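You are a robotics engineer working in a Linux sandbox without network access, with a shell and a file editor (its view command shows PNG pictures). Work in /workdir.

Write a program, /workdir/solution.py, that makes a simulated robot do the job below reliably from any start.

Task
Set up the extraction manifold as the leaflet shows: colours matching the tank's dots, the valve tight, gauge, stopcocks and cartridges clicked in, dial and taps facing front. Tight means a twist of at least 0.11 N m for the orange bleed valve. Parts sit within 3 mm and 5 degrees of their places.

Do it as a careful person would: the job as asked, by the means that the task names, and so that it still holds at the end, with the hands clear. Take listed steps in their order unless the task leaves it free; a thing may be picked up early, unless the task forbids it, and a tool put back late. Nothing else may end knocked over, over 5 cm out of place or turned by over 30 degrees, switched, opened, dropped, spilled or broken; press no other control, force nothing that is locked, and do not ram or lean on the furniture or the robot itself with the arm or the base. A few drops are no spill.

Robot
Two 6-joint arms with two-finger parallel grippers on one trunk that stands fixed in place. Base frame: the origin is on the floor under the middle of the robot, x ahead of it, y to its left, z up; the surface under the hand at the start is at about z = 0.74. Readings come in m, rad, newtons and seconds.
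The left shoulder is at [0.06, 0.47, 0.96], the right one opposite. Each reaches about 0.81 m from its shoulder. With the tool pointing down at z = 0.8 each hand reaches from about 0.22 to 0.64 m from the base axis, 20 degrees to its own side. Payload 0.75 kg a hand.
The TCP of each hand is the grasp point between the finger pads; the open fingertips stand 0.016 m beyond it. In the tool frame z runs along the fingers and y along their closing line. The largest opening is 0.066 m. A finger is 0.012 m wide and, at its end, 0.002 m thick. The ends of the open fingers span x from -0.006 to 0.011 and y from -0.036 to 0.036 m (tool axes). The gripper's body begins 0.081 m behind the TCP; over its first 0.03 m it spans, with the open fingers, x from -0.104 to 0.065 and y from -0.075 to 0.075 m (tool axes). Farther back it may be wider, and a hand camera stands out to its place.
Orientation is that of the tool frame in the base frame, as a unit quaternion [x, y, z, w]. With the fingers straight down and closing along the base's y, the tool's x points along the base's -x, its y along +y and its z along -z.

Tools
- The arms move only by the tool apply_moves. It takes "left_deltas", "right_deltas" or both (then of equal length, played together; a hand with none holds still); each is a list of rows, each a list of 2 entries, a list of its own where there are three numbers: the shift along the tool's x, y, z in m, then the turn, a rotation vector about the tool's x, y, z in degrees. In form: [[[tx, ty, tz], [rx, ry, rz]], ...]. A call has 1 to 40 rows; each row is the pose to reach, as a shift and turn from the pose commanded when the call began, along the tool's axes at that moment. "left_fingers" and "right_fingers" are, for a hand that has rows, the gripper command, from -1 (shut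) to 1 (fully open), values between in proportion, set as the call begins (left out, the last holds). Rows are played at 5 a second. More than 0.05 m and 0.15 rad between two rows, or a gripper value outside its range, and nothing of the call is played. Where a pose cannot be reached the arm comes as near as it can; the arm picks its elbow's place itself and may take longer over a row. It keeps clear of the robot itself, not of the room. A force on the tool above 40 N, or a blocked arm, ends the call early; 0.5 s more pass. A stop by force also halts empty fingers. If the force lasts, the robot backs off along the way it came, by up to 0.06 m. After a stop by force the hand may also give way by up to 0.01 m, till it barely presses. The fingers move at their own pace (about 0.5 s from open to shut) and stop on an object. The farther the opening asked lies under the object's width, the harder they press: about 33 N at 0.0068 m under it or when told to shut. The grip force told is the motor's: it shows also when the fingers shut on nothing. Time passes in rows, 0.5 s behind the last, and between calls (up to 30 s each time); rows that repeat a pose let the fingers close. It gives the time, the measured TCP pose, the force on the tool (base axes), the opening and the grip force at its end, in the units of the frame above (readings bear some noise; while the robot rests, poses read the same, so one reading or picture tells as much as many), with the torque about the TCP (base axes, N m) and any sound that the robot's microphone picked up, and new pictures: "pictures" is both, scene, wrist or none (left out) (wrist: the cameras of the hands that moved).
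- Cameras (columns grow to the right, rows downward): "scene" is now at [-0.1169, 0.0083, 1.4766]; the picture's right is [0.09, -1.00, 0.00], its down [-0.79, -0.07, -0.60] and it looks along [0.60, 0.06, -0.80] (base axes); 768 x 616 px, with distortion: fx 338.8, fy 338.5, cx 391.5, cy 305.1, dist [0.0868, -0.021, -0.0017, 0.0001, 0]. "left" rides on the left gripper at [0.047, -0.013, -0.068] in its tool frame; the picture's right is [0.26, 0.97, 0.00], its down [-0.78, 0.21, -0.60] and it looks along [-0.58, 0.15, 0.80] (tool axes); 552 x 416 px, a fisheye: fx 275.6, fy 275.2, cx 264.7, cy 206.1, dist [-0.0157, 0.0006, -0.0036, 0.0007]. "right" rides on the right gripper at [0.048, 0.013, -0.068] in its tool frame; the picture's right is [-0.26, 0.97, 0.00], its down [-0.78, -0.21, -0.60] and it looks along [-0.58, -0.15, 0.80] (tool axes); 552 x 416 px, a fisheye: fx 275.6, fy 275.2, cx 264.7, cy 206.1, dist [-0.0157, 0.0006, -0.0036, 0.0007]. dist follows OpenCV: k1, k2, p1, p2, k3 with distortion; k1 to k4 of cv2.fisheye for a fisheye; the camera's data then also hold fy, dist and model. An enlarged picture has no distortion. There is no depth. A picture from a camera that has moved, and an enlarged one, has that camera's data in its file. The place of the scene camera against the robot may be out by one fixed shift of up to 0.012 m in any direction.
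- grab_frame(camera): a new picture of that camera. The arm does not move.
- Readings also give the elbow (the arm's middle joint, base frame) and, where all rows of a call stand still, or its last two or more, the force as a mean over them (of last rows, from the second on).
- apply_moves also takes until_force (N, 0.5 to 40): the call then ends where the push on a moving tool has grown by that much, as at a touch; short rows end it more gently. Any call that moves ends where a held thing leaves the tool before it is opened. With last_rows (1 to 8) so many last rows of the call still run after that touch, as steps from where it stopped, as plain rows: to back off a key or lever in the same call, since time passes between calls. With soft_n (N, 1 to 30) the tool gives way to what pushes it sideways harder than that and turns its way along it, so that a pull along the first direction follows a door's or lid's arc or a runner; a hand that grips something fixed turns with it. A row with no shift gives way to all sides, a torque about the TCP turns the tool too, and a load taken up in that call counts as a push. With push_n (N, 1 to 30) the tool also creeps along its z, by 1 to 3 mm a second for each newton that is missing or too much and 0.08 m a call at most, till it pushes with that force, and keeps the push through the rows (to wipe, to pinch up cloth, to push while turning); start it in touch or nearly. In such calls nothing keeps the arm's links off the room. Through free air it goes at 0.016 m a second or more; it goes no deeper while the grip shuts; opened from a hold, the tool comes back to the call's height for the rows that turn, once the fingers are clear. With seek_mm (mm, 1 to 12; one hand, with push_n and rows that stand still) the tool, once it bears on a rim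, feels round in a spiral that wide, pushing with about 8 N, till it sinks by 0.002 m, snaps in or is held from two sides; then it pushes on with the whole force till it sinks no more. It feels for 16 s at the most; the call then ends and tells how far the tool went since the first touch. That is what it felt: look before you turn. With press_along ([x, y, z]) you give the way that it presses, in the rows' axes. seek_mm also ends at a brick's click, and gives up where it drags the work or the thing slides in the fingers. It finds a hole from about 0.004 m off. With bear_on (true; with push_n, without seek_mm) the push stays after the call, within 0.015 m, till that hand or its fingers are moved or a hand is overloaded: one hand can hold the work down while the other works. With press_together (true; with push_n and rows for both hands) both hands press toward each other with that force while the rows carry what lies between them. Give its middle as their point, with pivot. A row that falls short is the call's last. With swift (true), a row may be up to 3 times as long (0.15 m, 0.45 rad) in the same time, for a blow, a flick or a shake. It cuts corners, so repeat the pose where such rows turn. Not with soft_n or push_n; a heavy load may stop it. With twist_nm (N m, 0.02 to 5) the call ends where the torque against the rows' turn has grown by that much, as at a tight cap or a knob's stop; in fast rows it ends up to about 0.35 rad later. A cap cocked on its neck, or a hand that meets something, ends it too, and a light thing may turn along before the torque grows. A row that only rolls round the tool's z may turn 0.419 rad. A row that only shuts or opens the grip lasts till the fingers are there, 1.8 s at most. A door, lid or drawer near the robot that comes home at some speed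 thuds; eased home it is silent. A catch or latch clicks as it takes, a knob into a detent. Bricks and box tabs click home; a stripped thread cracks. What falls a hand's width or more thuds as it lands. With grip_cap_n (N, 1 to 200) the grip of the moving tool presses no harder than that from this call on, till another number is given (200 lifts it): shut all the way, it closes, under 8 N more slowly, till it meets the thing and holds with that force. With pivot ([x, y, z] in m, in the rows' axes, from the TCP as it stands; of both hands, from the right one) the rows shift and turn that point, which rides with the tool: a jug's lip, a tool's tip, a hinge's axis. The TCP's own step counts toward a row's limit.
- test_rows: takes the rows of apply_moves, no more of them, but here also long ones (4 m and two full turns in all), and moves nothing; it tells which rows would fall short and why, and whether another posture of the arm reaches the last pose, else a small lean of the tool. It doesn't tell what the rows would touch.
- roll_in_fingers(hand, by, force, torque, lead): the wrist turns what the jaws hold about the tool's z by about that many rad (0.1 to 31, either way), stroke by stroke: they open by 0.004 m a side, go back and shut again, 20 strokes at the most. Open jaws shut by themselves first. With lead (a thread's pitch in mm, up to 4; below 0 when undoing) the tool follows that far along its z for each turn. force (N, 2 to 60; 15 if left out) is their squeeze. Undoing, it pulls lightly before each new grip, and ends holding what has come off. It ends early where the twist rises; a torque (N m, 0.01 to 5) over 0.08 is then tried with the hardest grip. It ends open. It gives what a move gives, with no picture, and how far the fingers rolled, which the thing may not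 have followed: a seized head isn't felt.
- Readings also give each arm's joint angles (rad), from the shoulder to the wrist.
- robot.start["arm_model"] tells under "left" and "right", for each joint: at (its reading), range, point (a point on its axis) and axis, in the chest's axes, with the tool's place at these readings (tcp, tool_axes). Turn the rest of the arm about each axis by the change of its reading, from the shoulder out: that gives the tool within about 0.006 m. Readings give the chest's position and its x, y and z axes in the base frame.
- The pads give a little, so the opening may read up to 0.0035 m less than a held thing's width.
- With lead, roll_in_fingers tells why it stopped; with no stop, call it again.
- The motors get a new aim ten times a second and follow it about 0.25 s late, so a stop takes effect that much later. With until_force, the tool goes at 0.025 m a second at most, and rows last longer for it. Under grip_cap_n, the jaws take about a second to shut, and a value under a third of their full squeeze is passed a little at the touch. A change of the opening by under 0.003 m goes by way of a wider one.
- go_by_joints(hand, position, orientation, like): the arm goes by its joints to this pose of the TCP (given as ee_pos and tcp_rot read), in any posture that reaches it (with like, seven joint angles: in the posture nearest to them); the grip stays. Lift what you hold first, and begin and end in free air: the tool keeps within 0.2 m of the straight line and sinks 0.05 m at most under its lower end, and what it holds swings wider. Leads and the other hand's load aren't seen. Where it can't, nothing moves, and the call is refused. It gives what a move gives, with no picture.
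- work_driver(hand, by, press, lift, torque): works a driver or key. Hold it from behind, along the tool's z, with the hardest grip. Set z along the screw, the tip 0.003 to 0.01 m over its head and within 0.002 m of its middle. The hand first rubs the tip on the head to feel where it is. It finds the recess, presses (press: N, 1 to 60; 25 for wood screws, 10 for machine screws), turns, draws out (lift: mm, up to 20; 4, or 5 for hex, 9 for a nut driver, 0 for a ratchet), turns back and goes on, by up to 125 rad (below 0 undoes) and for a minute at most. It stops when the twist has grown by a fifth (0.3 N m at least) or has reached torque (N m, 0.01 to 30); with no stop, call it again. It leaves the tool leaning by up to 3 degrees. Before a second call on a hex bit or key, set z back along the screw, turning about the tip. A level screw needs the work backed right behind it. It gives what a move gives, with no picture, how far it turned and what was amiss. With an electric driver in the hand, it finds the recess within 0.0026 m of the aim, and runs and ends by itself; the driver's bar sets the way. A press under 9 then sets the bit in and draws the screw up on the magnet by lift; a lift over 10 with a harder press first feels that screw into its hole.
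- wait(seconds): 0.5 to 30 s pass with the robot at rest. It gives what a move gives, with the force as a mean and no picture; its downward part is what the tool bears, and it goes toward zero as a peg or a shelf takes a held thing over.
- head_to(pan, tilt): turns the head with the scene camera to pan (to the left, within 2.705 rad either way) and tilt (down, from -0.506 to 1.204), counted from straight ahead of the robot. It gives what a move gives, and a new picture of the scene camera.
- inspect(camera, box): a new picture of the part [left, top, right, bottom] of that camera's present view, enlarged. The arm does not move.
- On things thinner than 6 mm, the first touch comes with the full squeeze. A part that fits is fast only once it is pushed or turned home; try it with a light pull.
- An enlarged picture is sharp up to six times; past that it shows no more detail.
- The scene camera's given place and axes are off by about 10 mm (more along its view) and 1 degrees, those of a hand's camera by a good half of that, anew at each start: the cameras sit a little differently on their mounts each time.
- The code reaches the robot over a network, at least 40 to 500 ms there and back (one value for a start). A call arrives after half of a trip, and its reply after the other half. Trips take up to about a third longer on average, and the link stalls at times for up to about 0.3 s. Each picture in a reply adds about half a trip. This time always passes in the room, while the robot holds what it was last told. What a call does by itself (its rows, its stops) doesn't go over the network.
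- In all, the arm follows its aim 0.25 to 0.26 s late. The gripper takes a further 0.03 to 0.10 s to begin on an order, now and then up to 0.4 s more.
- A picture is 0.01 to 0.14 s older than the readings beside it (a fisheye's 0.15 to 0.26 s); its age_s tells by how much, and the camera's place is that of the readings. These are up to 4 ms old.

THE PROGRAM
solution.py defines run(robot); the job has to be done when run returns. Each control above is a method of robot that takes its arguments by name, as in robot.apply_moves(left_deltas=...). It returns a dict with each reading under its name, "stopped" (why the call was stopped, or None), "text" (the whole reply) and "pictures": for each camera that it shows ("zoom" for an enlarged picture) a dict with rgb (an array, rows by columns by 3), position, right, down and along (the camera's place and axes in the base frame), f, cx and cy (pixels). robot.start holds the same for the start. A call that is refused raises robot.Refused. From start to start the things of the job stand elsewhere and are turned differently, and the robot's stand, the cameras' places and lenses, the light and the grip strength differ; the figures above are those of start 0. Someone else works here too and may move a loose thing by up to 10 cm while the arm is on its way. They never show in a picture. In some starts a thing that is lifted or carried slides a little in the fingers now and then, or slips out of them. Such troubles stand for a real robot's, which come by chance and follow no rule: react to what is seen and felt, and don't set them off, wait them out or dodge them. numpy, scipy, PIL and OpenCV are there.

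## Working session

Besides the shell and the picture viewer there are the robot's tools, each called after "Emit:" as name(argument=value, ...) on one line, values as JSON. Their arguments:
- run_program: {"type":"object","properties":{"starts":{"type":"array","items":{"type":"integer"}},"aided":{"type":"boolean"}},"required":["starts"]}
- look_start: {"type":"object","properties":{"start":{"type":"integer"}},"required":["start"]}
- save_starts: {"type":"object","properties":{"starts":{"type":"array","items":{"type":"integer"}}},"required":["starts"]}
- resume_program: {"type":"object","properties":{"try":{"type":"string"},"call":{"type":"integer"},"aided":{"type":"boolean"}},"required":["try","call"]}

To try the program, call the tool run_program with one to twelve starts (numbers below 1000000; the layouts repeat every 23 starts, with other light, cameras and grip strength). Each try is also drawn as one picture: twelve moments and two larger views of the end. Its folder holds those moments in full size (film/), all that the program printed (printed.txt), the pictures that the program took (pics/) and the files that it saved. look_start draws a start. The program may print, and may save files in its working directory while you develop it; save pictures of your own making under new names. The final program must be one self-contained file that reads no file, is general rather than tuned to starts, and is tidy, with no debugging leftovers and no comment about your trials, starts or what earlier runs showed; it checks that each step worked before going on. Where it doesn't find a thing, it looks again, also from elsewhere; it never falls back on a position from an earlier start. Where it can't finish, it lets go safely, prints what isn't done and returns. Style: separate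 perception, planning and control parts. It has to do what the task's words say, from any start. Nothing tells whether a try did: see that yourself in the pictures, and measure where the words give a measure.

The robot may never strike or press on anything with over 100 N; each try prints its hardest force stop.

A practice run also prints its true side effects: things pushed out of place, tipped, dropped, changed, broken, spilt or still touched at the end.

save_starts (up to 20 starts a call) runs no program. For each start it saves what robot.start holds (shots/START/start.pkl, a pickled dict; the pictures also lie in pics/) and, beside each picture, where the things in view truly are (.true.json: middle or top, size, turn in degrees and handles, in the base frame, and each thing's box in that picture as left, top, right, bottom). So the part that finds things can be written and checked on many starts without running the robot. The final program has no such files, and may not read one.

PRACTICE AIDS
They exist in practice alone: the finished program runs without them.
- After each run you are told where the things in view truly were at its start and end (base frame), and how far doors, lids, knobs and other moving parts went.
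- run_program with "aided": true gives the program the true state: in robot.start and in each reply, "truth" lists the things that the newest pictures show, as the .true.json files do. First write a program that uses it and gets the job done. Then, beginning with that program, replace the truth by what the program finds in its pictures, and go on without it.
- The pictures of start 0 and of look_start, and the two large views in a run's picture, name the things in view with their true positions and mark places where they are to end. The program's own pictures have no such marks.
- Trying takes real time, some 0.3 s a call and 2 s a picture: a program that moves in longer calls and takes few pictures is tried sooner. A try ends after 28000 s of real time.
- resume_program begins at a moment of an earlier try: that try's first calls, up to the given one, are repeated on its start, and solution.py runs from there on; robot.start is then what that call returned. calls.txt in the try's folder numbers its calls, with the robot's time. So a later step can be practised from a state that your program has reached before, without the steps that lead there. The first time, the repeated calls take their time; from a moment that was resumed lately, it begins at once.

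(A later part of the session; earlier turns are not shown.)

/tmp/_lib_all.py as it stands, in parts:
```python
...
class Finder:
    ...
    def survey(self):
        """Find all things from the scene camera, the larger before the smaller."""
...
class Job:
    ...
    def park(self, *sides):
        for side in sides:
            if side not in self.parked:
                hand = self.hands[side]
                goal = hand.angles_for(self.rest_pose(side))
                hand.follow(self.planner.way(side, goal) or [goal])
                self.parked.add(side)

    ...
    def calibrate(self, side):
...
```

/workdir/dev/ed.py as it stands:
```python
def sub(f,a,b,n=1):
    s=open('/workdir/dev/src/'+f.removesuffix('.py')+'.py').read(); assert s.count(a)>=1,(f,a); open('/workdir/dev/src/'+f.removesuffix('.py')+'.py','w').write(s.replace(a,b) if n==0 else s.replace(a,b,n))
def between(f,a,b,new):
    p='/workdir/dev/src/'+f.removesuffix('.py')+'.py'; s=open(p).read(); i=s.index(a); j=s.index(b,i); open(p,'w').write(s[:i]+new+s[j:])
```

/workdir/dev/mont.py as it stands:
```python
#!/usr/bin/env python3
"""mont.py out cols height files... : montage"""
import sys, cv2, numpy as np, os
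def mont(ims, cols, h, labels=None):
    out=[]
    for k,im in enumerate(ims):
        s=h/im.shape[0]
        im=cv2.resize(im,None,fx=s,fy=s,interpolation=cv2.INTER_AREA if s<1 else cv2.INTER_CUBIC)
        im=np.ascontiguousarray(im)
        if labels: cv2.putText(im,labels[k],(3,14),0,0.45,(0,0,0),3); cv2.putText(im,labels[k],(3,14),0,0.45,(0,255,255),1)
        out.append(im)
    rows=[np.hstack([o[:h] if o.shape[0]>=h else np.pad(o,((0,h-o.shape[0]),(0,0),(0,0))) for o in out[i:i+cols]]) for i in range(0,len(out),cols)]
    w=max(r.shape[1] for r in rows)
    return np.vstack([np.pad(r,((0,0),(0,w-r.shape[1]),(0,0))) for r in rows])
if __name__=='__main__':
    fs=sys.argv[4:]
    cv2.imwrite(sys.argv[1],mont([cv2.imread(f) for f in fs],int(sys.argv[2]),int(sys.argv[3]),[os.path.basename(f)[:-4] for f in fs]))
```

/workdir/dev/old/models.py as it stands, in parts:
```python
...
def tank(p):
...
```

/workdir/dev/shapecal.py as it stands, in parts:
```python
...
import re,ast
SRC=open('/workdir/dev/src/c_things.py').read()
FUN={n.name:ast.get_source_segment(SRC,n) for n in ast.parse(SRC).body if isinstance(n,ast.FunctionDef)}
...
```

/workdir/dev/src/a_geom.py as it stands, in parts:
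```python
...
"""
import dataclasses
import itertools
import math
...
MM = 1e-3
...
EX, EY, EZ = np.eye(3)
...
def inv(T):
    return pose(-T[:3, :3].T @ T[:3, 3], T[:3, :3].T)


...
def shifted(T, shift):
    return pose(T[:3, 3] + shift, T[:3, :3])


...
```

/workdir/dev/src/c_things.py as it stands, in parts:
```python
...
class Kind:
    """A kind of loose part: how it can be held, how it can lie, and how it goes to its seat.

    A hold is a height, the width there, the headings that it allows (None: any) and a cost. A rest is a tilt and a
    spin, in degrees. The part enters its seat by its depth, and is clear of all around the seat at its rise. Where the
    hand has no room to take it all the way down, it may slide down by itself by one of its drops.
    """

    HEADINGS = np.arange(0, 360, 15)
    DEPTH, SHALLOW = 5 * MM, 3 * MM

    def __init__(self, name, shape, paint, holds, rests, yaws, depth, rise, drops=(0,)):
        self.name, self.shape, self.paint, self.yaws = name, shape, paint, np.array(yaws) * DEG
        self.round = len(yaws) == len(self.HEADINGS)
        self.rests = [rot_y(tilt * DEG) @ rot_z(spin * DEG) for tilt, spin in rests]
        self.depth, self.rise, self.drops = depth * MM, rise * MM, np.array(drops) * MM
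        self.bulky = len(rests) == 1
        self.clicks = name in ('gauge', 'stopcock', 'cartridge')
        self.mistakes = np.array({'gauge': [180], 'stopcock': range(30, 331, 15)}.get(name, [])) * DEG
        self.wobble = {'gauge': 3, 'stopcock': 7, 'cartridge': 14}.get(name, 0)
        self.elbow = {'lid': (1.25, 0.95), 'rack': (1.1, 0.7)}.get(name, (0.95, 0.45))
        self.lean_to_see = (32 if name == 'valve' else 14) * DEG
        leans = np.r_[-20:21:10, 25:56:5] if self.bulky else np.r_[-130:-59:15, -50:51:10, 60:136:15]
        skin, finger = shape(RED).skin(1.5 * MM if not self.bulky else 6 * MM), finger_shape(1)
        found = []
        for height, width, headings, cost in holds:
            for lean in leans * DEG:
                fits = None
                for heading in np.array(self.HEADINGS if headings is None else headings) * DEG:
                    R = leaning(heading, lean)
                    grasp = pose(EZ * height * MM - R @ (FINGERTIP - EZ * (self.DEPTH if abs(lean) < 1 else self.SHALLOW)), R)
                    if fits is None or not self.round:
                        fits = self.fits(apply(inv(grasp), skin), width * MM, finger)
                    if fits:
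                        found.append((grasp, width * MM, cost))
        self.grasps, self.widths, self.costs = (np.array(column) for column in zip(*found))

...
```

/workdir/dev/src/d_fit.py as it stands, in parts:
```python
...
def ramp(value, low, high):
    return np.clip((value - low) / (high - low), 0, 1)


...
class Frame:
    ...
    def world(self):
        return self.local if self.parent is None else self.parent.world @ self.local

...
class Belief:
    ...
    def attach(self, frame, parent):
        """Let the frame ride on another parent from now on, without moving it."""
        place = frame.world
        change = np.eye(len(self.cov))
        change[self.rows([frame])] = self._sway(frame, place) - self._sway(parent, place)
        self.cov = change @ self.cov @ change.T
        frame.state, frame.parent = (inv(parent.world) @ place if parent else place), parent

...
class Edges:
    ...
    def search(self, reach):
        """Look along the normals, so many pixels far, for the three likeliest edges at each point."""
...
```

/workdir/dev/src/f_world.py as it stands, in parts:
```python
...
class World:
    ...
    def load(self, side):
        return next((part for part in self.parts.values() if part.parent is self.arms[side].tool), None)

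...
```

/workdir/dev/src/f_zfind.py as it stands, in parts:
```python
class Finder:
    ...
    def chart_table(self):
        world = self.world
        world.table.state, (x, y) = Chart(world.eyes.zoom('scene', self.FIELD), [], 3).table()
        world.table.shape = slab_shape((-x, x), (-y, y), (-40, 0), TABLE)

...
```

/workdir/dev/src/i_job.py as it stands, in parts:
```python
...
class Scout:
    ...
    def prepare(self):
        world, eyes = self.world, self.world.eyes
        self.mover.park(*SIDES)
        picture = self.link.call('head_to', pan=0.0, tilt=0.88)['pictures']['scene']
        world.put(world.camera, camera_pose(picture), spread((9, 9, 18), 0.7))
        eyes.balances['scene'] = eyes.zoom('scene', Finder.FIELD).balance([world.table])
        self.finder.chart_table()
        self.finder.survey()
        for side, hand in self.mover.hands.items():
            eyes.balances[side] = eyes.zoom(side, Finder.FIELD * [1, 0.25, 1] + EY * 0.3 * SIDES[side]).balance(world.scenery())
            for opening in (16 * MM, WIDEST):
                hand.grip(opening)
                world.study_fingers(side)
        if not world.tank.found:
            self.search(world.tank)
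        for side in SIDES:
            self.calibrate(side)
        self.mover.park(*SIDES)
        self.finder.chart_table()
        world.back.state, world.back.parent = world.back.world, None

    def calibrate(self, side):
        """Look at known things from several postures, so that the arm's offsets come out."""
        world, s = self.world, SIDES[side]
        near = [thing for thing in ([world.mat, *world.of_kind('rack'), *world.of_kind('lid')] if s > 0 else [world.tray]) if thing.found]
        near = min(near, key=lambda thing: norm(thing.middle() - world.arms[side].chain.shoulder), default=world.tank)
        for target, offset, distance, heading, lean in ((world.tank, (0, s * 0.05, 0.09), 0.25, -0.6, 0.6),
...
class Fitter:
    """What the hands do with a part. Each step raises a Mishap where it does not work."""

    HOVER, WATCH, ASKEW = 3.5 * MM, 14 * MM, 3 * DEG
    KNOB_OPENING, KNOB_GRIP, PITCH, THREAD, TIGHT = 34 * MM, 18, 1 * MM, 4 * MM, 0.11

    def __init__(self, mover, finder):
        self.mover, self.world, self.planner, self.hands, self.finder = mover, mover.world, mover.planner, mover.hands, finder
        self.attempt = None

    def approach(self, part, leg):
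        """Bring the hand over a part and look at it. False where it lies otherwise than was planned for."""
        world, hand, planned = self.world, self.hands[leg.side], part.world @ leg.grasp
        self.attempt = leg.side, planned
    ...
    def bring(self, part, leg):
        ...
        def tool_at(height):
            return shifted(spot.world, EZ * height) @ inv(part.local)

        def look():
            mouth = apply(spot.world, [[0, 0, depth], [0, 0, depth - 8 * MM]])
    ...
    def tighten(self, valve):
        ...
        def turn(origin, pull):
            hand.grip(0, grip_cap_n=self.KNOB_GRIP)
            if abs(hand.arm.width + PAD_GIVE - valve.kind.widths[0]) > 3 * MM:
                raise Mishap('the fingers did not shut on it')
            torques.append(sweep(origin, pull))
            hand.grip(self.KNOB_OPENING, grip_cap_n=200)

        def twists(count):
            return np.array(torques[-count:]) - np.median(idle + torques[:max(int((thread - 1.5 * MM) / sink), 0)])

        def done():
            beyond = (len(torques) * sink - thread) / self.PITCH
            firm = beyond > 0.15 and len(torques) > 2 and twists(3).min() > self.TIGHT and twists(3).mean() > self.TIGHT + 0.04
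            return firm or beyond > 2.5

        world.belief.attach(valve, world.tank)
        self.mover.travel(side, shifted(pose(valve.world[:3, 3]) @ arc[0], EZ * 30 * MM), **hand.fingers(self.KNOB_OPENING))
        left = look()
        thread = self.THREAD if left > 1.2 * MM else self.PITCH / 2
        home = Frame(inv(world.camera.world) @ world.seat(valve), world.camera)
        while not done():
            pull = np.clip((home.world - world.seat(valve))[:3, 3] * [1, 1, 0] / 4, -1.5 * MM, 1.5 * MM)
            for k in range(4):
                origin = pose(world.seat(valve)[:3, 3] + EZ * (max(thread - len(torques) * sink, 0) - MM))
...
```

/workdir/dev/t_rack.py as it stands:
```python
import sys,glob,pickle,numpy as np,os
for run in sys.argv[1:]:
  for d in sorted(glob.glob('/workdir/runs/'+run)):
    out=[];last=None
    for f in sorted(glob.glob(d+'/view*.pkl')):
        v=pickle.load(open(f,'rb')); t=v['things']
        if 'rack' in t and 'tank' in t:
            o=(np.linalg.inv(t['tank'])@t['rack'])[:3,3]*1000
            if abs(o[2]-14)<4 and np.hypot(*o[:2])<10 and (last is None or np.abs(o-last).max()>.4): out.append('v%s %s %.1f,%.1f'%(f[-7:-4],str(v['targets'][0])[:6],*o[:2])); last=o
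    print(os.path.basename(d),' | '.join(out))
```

```bash
cd /workdir; ls runs | tail -20; ls runs/048_start13 | grep -v '^v' ; cat runs/048_start13/printed.txt; python3 dev/t_rack.py '048*' '046*' | cut -c1-420; cat dev/lm; cat dev/lg; cat dev/ed.py
```

```text
047_start102
047_start117
047_start120
047_start73
047_start76
047_start78
048_start12
048_start13
048_start14
048_start15
048_start16
048_start17
048_start18
048_start19
049_start14
049_start37
049_start38
049_start41
049_start60
049_start64
calls.txt
dumps.txt
film.png
log.txt
printed.txt
solution.py
yellow stopcock: it did not click
The manifold is set up.
048_start12 v049 rack 0.1,-0.6 | v059 yellow 0.6,-0.5 | v077 blue t 0.7,-0.7 | v081 blue t 0.8,-1.2
048_start13 v051 rack 1.0,-0.5 | v061 yellow 1.4,-0.5 | v072 yellow 2.2,-0.7 | v093 red tu 2.9,-1.2
048_start14 v151 rack 0.5,-0.6 | v163 blue t 1.1,-0.9 | v169 yellow 1.7,-1.0 | v176 yellow 1.2,-0.9 | v195 tank 1.6,-0.9
048_start15 v051 rack 1.0,-0.0 | v072 yellow 1.8,-0.1 | v082 red tu 2.2,-0.1
048_start16 v062 rack 1.8,-0.8 | v070 rack 0.7,-0.3 | v094 green  1.6,-0.5
048_start17 v051 rack 1.2,-0.1 | v059 green  2.1,0.0 | v067 blue t 2.2,-0.7 | v093 red tu 2.7,-1.5
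048_start18 v069 rack 0.1,0.5 | v081 blue t 0.5,0.3 | v087 yellow 1.0,0.3 | v094 yellow 0.6,0.5 | v098 yellow 1.2,-0.4 | v111 red tu 1.8,-0.4
048_start19 v049 rack 1.2,0.5 | v061 yellow 1.3,0.9 | v065 yellow 1.7,1.4 | v073 green  2.1,0.6
046_start102 v100 rack -0.0,-0.9 | v114 yellow 0.3,-0.5 | v120 green  0.7,-0.2 | v124 green  1.4,-0.2 | v132 blue t 2.5,-0.2
046_start103 v060 rack 0.3,-0.5 | v074 yellow 0.8,-0.6 | v076 yellow 0.4,-0.7 | v084 green  1.0,-0.7
046_start70 v056 rack 0.6,-0.5 | v064 red tu 0.5,0.0 | v072 yellow 0.7,0.5 | v082 blue t 1.2,0.1
046_start72 v075 rack 1.0,0.7 | v077 red tu 1.0,0.7 | v089 yellow 0.8,1.2 | v091 yellow 1.4,1.2 | v099 green  1.9,1.0 | v211 tank 2.3,1.0
046_start73 v051 rack 1.8,0.4 | v080 blue t 2.5,0.6
046_start75 v049 rack 0.9,0.0 | v057 green  1.3,0.6 | v065 blue t 2.0,0.5 | v078 yellow 3.1,0.2
046_start76 v050 rack 1.3,-0.4 | v058 green  0.8,-0.5 | v075 yellow 1.3,-0.5 | v079 yellow 1.6,-1.3
046_start78 v054 rack 0.9,-0.4 | v062 green  0.5,-0.3 | v075 yellow 1.7,-0.4 | v083 blue t 1.8,-1.3 | v096 red tu 2.4,-1.3
#!/bin/bash
# mishaps with context: lm RUN [before]
/workdir/dev/lg $1 | grep -v "SURVEY\| pin .* False\|fingers left\|fingers right" | sed 's/ real [0-9]*//; s/ gap 7.0//; s/call //; s/ | .* < .*//; s/ alt .*//' | grep -B${2:-3} --no-group-separator "^==\|MISHAP\|TRUTH\|TURNED\|FAIL\|tighten\|Error" | cut -c1-${3:-150}
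#!/bin/bash
# compact log: lg RUN [from-line]
for d in /workdir/runs/$1*; do echo "== $d"; tail -n +${2:-1} $d/log.txt | sed -e 's/\[ */[/g; s/  */ /g; s/apply_moves//; s/the commanded pose is now the measured one//; s/the [a-z]* tool went since the first touch/went/; s/stopped in row [0-9]* ([a-z]* hand): it sank and bears again, or is held from two sides/sank/' | grep -v '^ File\|^ *[~^]*$' | cut -c1-200; done
def sub(f,a,b,n=1):
    s=open('/workdir/dev/src/'+f.removesuffix('.py')+'.py').read(); assert s.count(a)>=1,(f,a); open('/workdir/dev/src/'+f.removesuffix('.py')+'.py','w').write(s.replace(a,b) if n==0 else s.replace(a,b,n))
def between(f,a,b,new):
    p='/workdir/dev/src/'+f.removesuffix('.py')+'.py'; s=open(p).read(); i=s.index(a); j=s.index(b,i); open(p,'w').write(s[:i]+new+s[j:])
```

```bash
cd /workdir; grep -n -A48 'PLAN call.* rack ' runs/048_start13/log.txt | cut -c1-200 | head -90
```

```text
46:PLAN call 335 rack left final h 81 lean 40 pick 40@-5 put 41@-30 gap 7.0 drop 4 0.8s
47-  v45 ok 1/1 l rack 97/87 f100 s1.7 [-0.1  0.3  0.1  0.   0.1  0.5] 
48-  v46 ok 1/1 l rack 87/85 f96 s0.3 [ 0.2 -0.4 -0.  -0.2  0.   0.2] 
49-  v47 ok 1/1 l+s rack 89/83,75/123 tank 98/52,99/173 f53 s2.8 [-0.8  0.2 -0.1  0.2  0.6 -0. ] 
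50-  v49 ok 1/1 l+s rack 88/83,74/117 tank 98/50,99/166 f53 s0.8 [ 0.  0. -0.  0.  0.  0.] 
51-  hover call 376 [  0.6  -0.7 102.   -0.2   0.1  -0. ] inhand [-0.2  0.3 -0.4  0.2  0.4 -0.3] w 14.9 calls 29
52-  lower 0.9 calls 16 off [ 0.5 -0.6]
53-  v51 ok 1/1 l+s rack 85/54,82/73 tank 89/110,88/182 f90 s1.0 [ 0.4  0.2  0.  -0.1  0.5 -0. ] 
54-SEATED call 397 t 751 real 1144 rack misfit 1.4 0.0 0.4 0.1
55-PLAN call 397 green tube right final h 68 lean 30 pick 30@30 put 30@31 gap 7.0 drop 7 1.0s
56-  v53 ok 1/1 r tube 100/106 tray 63/46 f50 s2.5 [-0.1  0.5  0.3  0.1 -0.1  0. ] 
57-  v54 ok 1/1 r tube 99/69 f84 s2.5 [-0.2  1.3 -0.4  0.  -0.1  0.1] 
58-  v55 ok 1/1 r+s tube 95/98,100/6 rack 94/62,88/17 f85 s1.8 [-0.1 -0.1 -0.1 -0.1  0.1 -0. ] 
59-  v57 ok 1/1 r+s tube 94/99,100/5 rack 97/62,94/17 f83 s0.9 [-0.1 -0.   0.  -0.   0.  -0. ] 
60-  hover call 427 [ 0.5 -0.  41.4  0.3  0.2 -0. ] inhand [ 1.   0.6  0.4  0.  -0.2 -0. ] w 14.4 calls 18
61-  lower -0.8 calls 6 off [-0.8  0.7]
62-  v59 ok 1/1 r+s tube 100/110,100/8 rack 96/24,90/10 f100 s1.2 [ 0.6 -0.4  1.   0.1 -0.3  0. ] 
63-SEATED call 438 t 824 real 1243 green tube misfit 0.8 1.0 0.3 0.0
64-PLAN call 438 yellow tube right to [0.38 0.  ] tilt 0 h 68 lean 10 pick 10@30 put 10@60 gap 7.0  2.5s
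65-  v61 ok 1/1 r tube 100/126 tray 86/36 f50 s4.0 [-0.1 -0.6  0.4 -0.1 -0.4  0. ] 
66-  v62 ok 1/1 r tube 94/67 f92 s0.6 [0.1 1.1 0.1 0.8 0.1 0. ] 
67-  v63 ok 1/1 r tube 96/67 f100 s0.4 [ 0.  -0.2  0.  -0.2 -0.  -0. ] 
68-  hover call 459 [-0.1  0.4  4.1 -0.2  0.  -0. ] inhand [ 0.4  0.7 -0.1  0.3  0.   0.2] w 14.3 calls 10
69-  lower -1.5 calls 6 off [0.1 1.3]
70-  v64 ok 1/1 r+s tube 98/121,100/29 f100 s1.3 [ 0.5  0.9  0.5 -0.4 -0.3  0. ] 
71-PLAN call 470 yellow tube left final h 68 lean 30 pick 30@-75 put 30@1 gap 7.0  0.6s
72-  v66 ok 1/1 l tube 97/114 f0 s1.7 [-0.6  0.   0.7 -0.2  0.1 -0. ] 
73-  v67 ok 1/1 l tube 91/66 f92 s1.4 [ 0.1 -0.9 -0.2 -0.4  0.5 -0. ] 
74-  v68 ok 1/1 l+s tube 93/112,65/26 rack 100/58,94/17 f82 s2.3 [ 0.3  0.3  0.   0.  -0.2  0. ] 
75-  v70 ok 1/1 l+s tube 92/112,62/24 rack 100/58,94/17 f82 s1.4 [ 0.1  0.   0.  -0.  -0.1  0. ] 
76-  hover call 500 [ 0.2  0.  39.8  0.3 -0.1  0. ] inhand [-0.5  0.1 -0.8 -0.1  0.4  0.1] w 14.6 calls 18
77-  lower 0.7 calls 10 off [ 0.7 -0.2]
78-  v72 ok 1/1 l+s tube 99/110,72/36 rack 100/23,64/14 f100 s1.7 [ 0.2  0.2  0.7  0.2 -0.2  0. ] 
79-SEATED call 515 t 933 real 1394 yellow tube misfit 0.1 1.3 0.1 0.0
80-PLAN call 515 blue tube right final h 68 lean 40 pick 40@-270 put 40@-14 gap 7.0 drop 7 2.2s
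81-  v74 ok 1/1 r tube 100/107 tray 88/68 f50 s2.8 [-0.4 -0.   0.2  0.1 -0.1  0. ] 
82-  v75 ok 1/1 r tube 95/65 f79 s0.8 [ 0.1  1.2 -0.2  0.5 -0.1  0. ] 
83-  v76 ok 1/1 r+s tube 80/99,0/0 rack 100/41,89/18 f60 s1.9 [ 0.  -0.3 -0.1 -0.1 -0.  -0. ] 
84-  v78 ok 1/1 r+s tube 81/99,0/0 rack 100/46,82/17 f68 s0.9 [ 0.1 -0.  -0.  -0.  -0.1  0. ] 
85-  hover call 549 [-0.3 -0.1 41.5 -0.2  0.   0.1] inhand [-0.   1.4  0.4  0.4 -0.   0.1] w 14.3 calls 22
86-  lower -0.3 calls 6 off [ 0.4 -0.4]
87-  v80 ok 1/1 r+s tube 100/77,0/0 rack 72/25,100/6 f80 s1.3 [ 0.4  0.2  0.9  0.2  0.2 -0. ] 
88-SEATED call 560 t 1000 real 1492 blue tube misfit 0.5 0.9 0.2 0.0
89-PLAN call 560 red tube right to [0.38 0.  ] tilt 0 h 68 lean 10 pick 10@15 put 10@60 gap 7.0  4.2s
90-  v82 ok 1/1 r tube 100/122 tray 91/35 f50 s1.9 [ 0.3 -0.2  0.2 -0.  -0.2 -0. ] 
91-  v83 ok 1/1 r tube 93/59 f94 s0.8 [ 2.1  0.7 -0.3  0.7 -1.8 -0. ] 
92-  v84 ok 1/1 r tube 93/60 f94 s0.5 [ 0.1 -0.1 -0.1 -0.1 -0.   0. ] 
93-  hover call 581 [-0.1 -0.6  3.5 -0.1  0.   0.2] inhand [ 0.8  0.8 -0.4  0.8 -1.7 -0.1] w 14.3 calls 10
94-  lower -1.3 calls 6 off [0.5 0.9]
```

```bash
cd /workdir; grep -H tighten runs/048*/log.txt runs/046*/log.txt runs/047*/log.txt | sed 's/runs.//; s/.log.txt: *tighten call//; s/np.float64//' | cut -c1-260
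cat > dev/t_rack2.py <<'E'
import sys,glob,pickle,numpy as np,os
for d in sorted(glob.glob('/workdir/runs/046*')):
    out=[];last=None
    for f in sorted(glob.glob(d+'/view*.pkl')):
        v=pickle.load(open(f,'rb')); tr={t['name']:t for t in v['truth'] or []}
        r=[t for n,t in tr.items() if 'rack' in n]; k=[t for n,t in tr.items() if 'gauge' in n or 'valve' in n]
        if r and len(k)==2:
            o=(np.array(r[0]['centre'])-(np.array(k[0]['centre'])+k[1]['centre'])/2)[:2]*1000
            if np.hypot(*o)<10 and (last is None or np.abs(o-last).max()>.2): out.append('v%s %.1f,%.1f'%(f[-7:-4],*o)); last=o
    print(os.path.basename(d),' | '.join(out))
print(list(tr))
E
python3 dev/t_rack2.py | cut -c1-300
```

```text
048_start12 259 ('left', 11, 20.065742886603175) 5 8 -5 0 2 1 4 1 1 0 -3 3 7 -0 -3 25 22 28 None
048_start13 302 ('left', 8, 10.291257918585082) 4 4 -1 3 -1 4 6 5 -0 5 4 7 2 9 3 3 -0 2 2 12 3 27 22 29 None
048_start14 448 ('left', 11, 20.467675653772968) 2 5 6 0 2 -0 4 3 -1 13 15 -2 9 4 10 31 29 31 None
048_start15 313 ('left', 8, 29.897540446861758) -7 -1 -4 -8 -8 -8 -3 -6 -2 2 -5 8 -4 2 1 2 -2 3 -2 -8 21 26 26 25 None
048_start16 395 ('left', 5, 30.063661458376785) -2 -3 -8 -4 -15 -8 -10 -6 -13 -6 -7 -10 -8 -4 -7 -3 -9 -11 -10 -9 -10 -11 -14 3 -5 -6 -7 -7 -6 -9 -8 -9 -10 12 13 20 None
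048_start17 306 ('left', 8, 29.970168361622378) 10 5 6 7 -7 4 6 2 -3 9 -1 -0 4 3 3 -3 -3 -9 3 -2 6 39 36 34 None
048_start18 309 ('left', 8, 20.18923444880336) 7 9 2 4 6 1 -1 -2 5 3 -0 1 3 2 -4 6 -1 0 -1 -2 14 34 27 24 None
048_start19 279 ('left', 10, 19.91563326589669) 8 2 2 4 2 1 2 -0 -3 2 -1 0 -1 0 1 -2 17 16 19 None
046_start102 356 ('left', 9, 30.006489301630626) 11 9 -4 -9 -1 -1 -6 -2 -6 -1 -7 -5 -5 1 -8 -6 -2 -7 17 21 17 16 12 15 12 15 20 18 17 14 [0.533, 0.119, 0.796]
046_start102/log.txt:MISHAP call 356 valve it did not get tight | tighten < step
046_start102 410 ('left', 9, 30.153528514077365) 5 4 18 26 19 [0.533, 0.119, 0.796]
046_start103 359 ('left', 6, 40.2825475332557) -9 -9 -20 -18 -19 -24 -2 -16 -9 -8 2 -13 6 -9 2 -11 -16 2 -21 -5 -1 -12 -14 -15 -12 -11 9 -3 13 8 8 [0.555, 0.071, 0.796]
046_start70 304 ('left', 8, 29.92829271287374) -4 -1 -0 -4 -2 -6 -9 -8 -6 -11 -8 -1 -8 -5 -7 -5 -4 -4 -5 4 13 13 16 16 [0.526, 0.069, 0.796]
046_start72 300 ('left', 10, 30.044150275545007) 11 9 4 2 -1 -2 -7 1 1 -3 1 0 9 2 -1 4 15 29 33 19 28 33 31 [0.483, 0.069, 0.796]
046_start73 300 ('left', 9, 20.420849469989385) 3 4 6 -5 -3 1 -2 -3 3 3 7 -2 -4 -3 -2 0 1 9 -3 15 21 18 18 [0.531, 0.169, 0.796]
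046_start75 257 ('left', 12, 20.055724555492613) 3 7 -2 7 -3 2 10 5 0 5 2 2 1 -3 35 35 30 [0.482, 0.219, 0.796]
046_start76 259 ('left', 12, 19.839138888612002) 8 3 10 -0 8 6 9 11 2 -0 0 2 6 3 27 28 37 [0.48, 0.219, 0.796]
046_start78 319 ('left', 8, 9.893183534175543) 3 -3 4 -1 3 1 -2 -2 -2 4 4 0 -2 13 3 4 -4 12 4 4 -5 20 25 28 [0.534, 0.168, 0.796]
046_start102 v096 -1.0,0.0 | v098 1.0,0.0 | v100 0.0,-1.0 | v116 1.0,0.0 | v132 2.0,0.0
046_start103 v056 -0.0,-0.5 | v058 1.0,-0.5 | v076 -0.0,-0.5 | v084 1.0,-0.5
046_start70 v052 -1.5,2.0 | v054 -0.5,0.0 | v056 0.5,0.0 | v072 0.5,1.0 | v144 0.5,0.5
046_start72 v071 2.0,0.0 | v073 1.0,0.0 | v091 2.0,1.0
046_start73 v047 1.0,-0.0 | v049 1.0,-1.0 | v051 1.0,-0.0 | v072 2.0,-0.0 | v093 3.0,-0.0 | v179 2.5,-0.0
046_start75 v045 -0.5,-1.0 | v047 0.5,-1.0 | v049 1.5,0.0 | v065 2.5,0.0 | v078 3.5,0.0
046_start76 v046 1.5,0.0 | v048 0.5,-1.0 | v050 1.5,-1.0
046_start78 v050 0.5,2.0 | v052 0.5,-0.0 | v075 1.5,-0.0 | v083 1.5,-1.0
['white tube rack', 'cream manifold lid', 'red collection tube', 'yellow collection tube', 'green collection tube', 'blue collection tube', 'red stopcock', 'red extraction cartridge', 'yellow stopcock', 'yellow extraction cartridge', 'green stopcock', 'green extraction cartridge', 'blue stopcock', 'grep: runs/047*/log.txt: No such file or directory
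```

```bash
cd /workdir; grep -n "def ramp" -A4 dev/src/a_geom.py; grep -n "^EX\|EX," dev/src/a_geom.py; cat > /tmp/e1.py <<'E'
from ed import *
sub('c_things', """        self.lean_to_see =""", """        self.creep = 1.6 * MM * (name == 'rack')
        self.lean_to_see =""")
sub('c_things', """one of its drops.
    \"\"\"""", """one of its drops. What is put into
    it later nudges it away from the robot by its creep, so it is set down that much short.
    \"\"\"""")
sub('i_job', """            return shifted(spot.world, EZ * height) @ inv(part.local)

        def look""", """            short = part.kind.creep * ramp(height, 0.8 * depth, 0.3 * depth) if carrier else 0
            return shifted(spot.world, EZ * height - EX * short) @ inv(part.local)

        def look""")
sub('i_job', """    KNOB_OPENING, KNOB_GRIP, PITCH, THREAD, TIGHT = 34 * MM, 18, 1 * MM, 4 * MM, 0.11
""", """    KNOB_OPENING, PITCH, THREAD = 34 * MM, 1 * MM, 4 * MM
    LIGHT_GRIP, FIRM_GRIP, TIGHT, WELL_TIGHT = 18, 23, 0.11, 0.19
""")
sub('i_job', """grip_cap_n=self.KNOB_GRIP)""", """grip_cap_n=self.FIRM_GRIP if slipping() else self.LIGHT_GRIP)""")
between('i_job', "        def done():", "        world.belief.attach(valve, world.tank)", """        def beyond():
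            return (len(torques) * sink - thread) / self.PITCH

        def slipping():
            return beyond() > 0.15 and len(torques) > 2 and twists(3).min() > self.TIGHT

        def done():
            return (slipping() and twists(3).mean() > self.WELL_TIGHT) or beyond() > 2.5

""")
sub('i_job', """        if not world.tank.found:
            self.search(world.tank)
        for side in SIDES:
            self.calibrate(side)
        self.mover.park(*SIDES)
        self.finder.chart_table()
        world.back.state, world.back.parent = world.back.world, None
""", """        if not world.tank.found:
            self.search(world.tank)
        for side in SIDES:
            self.calibrate(side)
        self.mover.park(*SIDES)
        self.finder.chart_table()
        world.back.state, world.back.parent, world.back.found = world.back.world, None, True
        self.finder.survey()
        for part in world.parts.values():
            if part.bulky and not part.found:
                with contextlib.suppress(Mishap):
                    self.search(part)
""")
sub('a_geom', "import dataclasses\n", "import contextlib\nimport dataclasses\n")
E
PYTHONPATH=dev python3 /tmp/e1.py; head -40 dev/src/a_geom.py; cat dev/t_find.py; dev/build /tmp/sol.py
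```

```text
22:EX, EY, EZ = np.eye(3)
"""Sets up the extraction manifold as its leaflet shows.

The parts of this file: geometry, shapes, perception, planning, control, and the job itself.
Lengths are in metres and angles in radians; a pose is a 4 x 4 matrix.
"""
import contextlib
import dataclasses
import itertools
import math

import cv2
import numpy as np
from scipy.spatial.transform import Rotation

cv2.setNumThreads(1)

# ======================================================================================
# Geometry
# ======================================================================================

MM = 1e-3
DEG = math.pi / 180
EX, EY, EZ = np.eye(3)


def unit(v):
    v = np.asarray(v, float)
    return v / np.maximum(np.linalg.norm(v, axis=-1, keepdims=True), 1e-12)


def norm(v):
    return float(np.linalg.norm(v))


def wrap(angle):
    return (angle + math.pi) % (2 * math.pi) - math.pi


def angle_between(a, b):
    return math.acos(min(1.0, max(-1.0, float(unit(a) @ unit(b)))))
exec(open('/workdir/dev/fake.py').read())
V=os.environ.get('V','')
def yaw_of(T):
    R=T[:3,:3]; return (math.atan2(R[1,0],R[0,0]) if abs(R[2,2])>.9 else math.atan2(R[1,2],R[0,2]))/DEG
_fit,_trial=Finder.fit,Finder.trial; rec={}; ims=[]
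def fit(s,thing,view,place):
    f=_fit(s,thing,view,place); rec[thing]=f.support(thing)[0]
    if V and V in thing.name:
        print('      fit',thing.middle().round(3),'tilt %.0f yaw %.0f'%(angle_between(place[:3,2],EZ)/DEG,yaw_of(place)),'sup %.2f/%d'%f.support(thing),len(ims))
        cv2.imwrite('/tmp/v%d.png'%len(ims),draw(view,[thing],s.world.scenery(),f)); ims.append('/tmp/v%d.png'%len(ims))
    return f
def trial(s,thing,view,point,last=None):
    b=_trial(s,thing,view,point,last); offers.setdefault(thing,[]).append(b[0])
    if V and V in thing.name: print('    trial',point.round(3),'%.0f'%b[0])
    return b
Finder.fit,Finder.trial=fit,trial
for k in [int(a) for a in sys.argv[1:]] or KS:
    r,w=fake_world(k); F=Finder(w); t0=time.time(); offers={}
    F.survey()
    ps={part_of(w,n):t for n,t in r.truth.items()}
    E={p:p.middle()-t['centre'] for p,t in ps.items() if p.found}; bias=np.median([e for p,e in E.items() if not p.bulky],0)
    print('==',k,'%.0fs'%(time.time()-t0),'pics',r.n,'bias',(bias/MM).round(0),*['%s %s'%(t.name,'%.2f'%rec[t] if t.found else 'NO') for t in (w.tank,w.tray,w.mat)],'min sup %.2f'%min(rec[p] for p in ps if p.found),'gauge',np.round(offers.get(w.parts['gauge',None],[])))
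    for p,t in ps.items():
        if not p.found: print('  MISSING',p.name); continue
        e=(E[p]-bias*(not p.bulky))/MM; tilt=angle_between(p.world[:3,2],EZ)/DEG; dy=wrap((yaw_of(p.world)-90-t['yaw'])*DEG)/DEG
        if p.kind.name=='rack': dy=(dy+90)%180-90
        if norm(e)>(45 if p.bulky else 5) or abs(tilt-t['tilt'])>6 or (abs(dy)>12 and not p.kind.round and t['tilt']<20): print('  ',p.name,'err',e.round(0),'tilt %.0f/%d'%(tilt,t['tilt']),'dyaw %.0f'%dy,'%.2f'%rec[p],np.round(offers[p]))
    sys.stdout.flush()
if ims: os.system('python3 /workdir/dev/mont.py /tmp/m.png 6 300 '+' '.join(ims[:24]))
2694 /tmp/sol.py
12 lines over 130, longest 139
```

```bash
cd /workdir; grep -n "def ramp" -A4 dev/src/*.py; export OPENBLAS_NUM_THREADS=1; (python3 dev/t_find.py 14 37 38 > /tmp/f1.txt 2>&1 &  python3 dev/t_find.py 41 60 64 > /tmp/f2.txt 2>&1; wait); cat /tmp/f1.txt /tmp/f2.txt; awk 'length>130{print FILENAME": "FNR": "length}' dev/src/*.py
```

```text
dev/src/d_fit.py:8:def ramp(value, low, high):
dev/src/d_fit.py-9-    return np.clip((value - low) / (high - low), 0, 1)
dev/src/d_fit.py-10-
dev/src/d_fit.py-11-
dev/src/d_fit.py-12-def paint_scores(rgb, slack=1.0):
== 14 39s pics 22 bias [14.  3. -1.] tank 0.93 tray 0.81 mat 0.96 min sup 0.74 gauge [533.   0.   0.   0. 533.]
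== 37 40s pics 27 bias [20.  3. -1.] tank 0.99 tray 0.75 mat 0.97 min sup 0.74 gauge [539.   0.   0.   0. 539.]
== 38 33s pics 16 bias [15. -2. -1.] tank 0.77 tray 0.74 mat 0.88 min sup 0.85 gauge [692.   0.   0. 692.]
== 41 35s pics 17 bias [12.  5. -1.] tank 0.69 tray 0.78 mat 0.97 min sup 0.81 gauge [  0. 302. 302.]
== 60 45s pics 28 bias [ 3.  1. -0.] tank 0.99 tray 0.81 mat 0.95 min sup 0.57 gauge [0 0 0 0 0 0 0 0]
  MISSING gauge
== 64 34s pics 19 bias [14. -8. -1.] tank 0.73 tray 0.75 mat 0.97 min sup 0.82 gauge [  0. 397. 397.]
dev/src/d_fit.py: 35: 132
dev/src/d_fit.py: 309: 132
dev/src/d_fit.py: 409: 132
dev/src/d_search.py: 100: 132
dev/src/f_world.py: 94: 133
dev/src/f_world.py: 122: 133
dev/src/g_plan.py: 159: 131
dev/src/g_plan.py: 209: 139
dev/src/h_hand.py: 89: 134
dev/src/i_job.py: 94: 138
dev/src/i_job.py: 137: 134
dev/src/i_job.py: 260: 132
```

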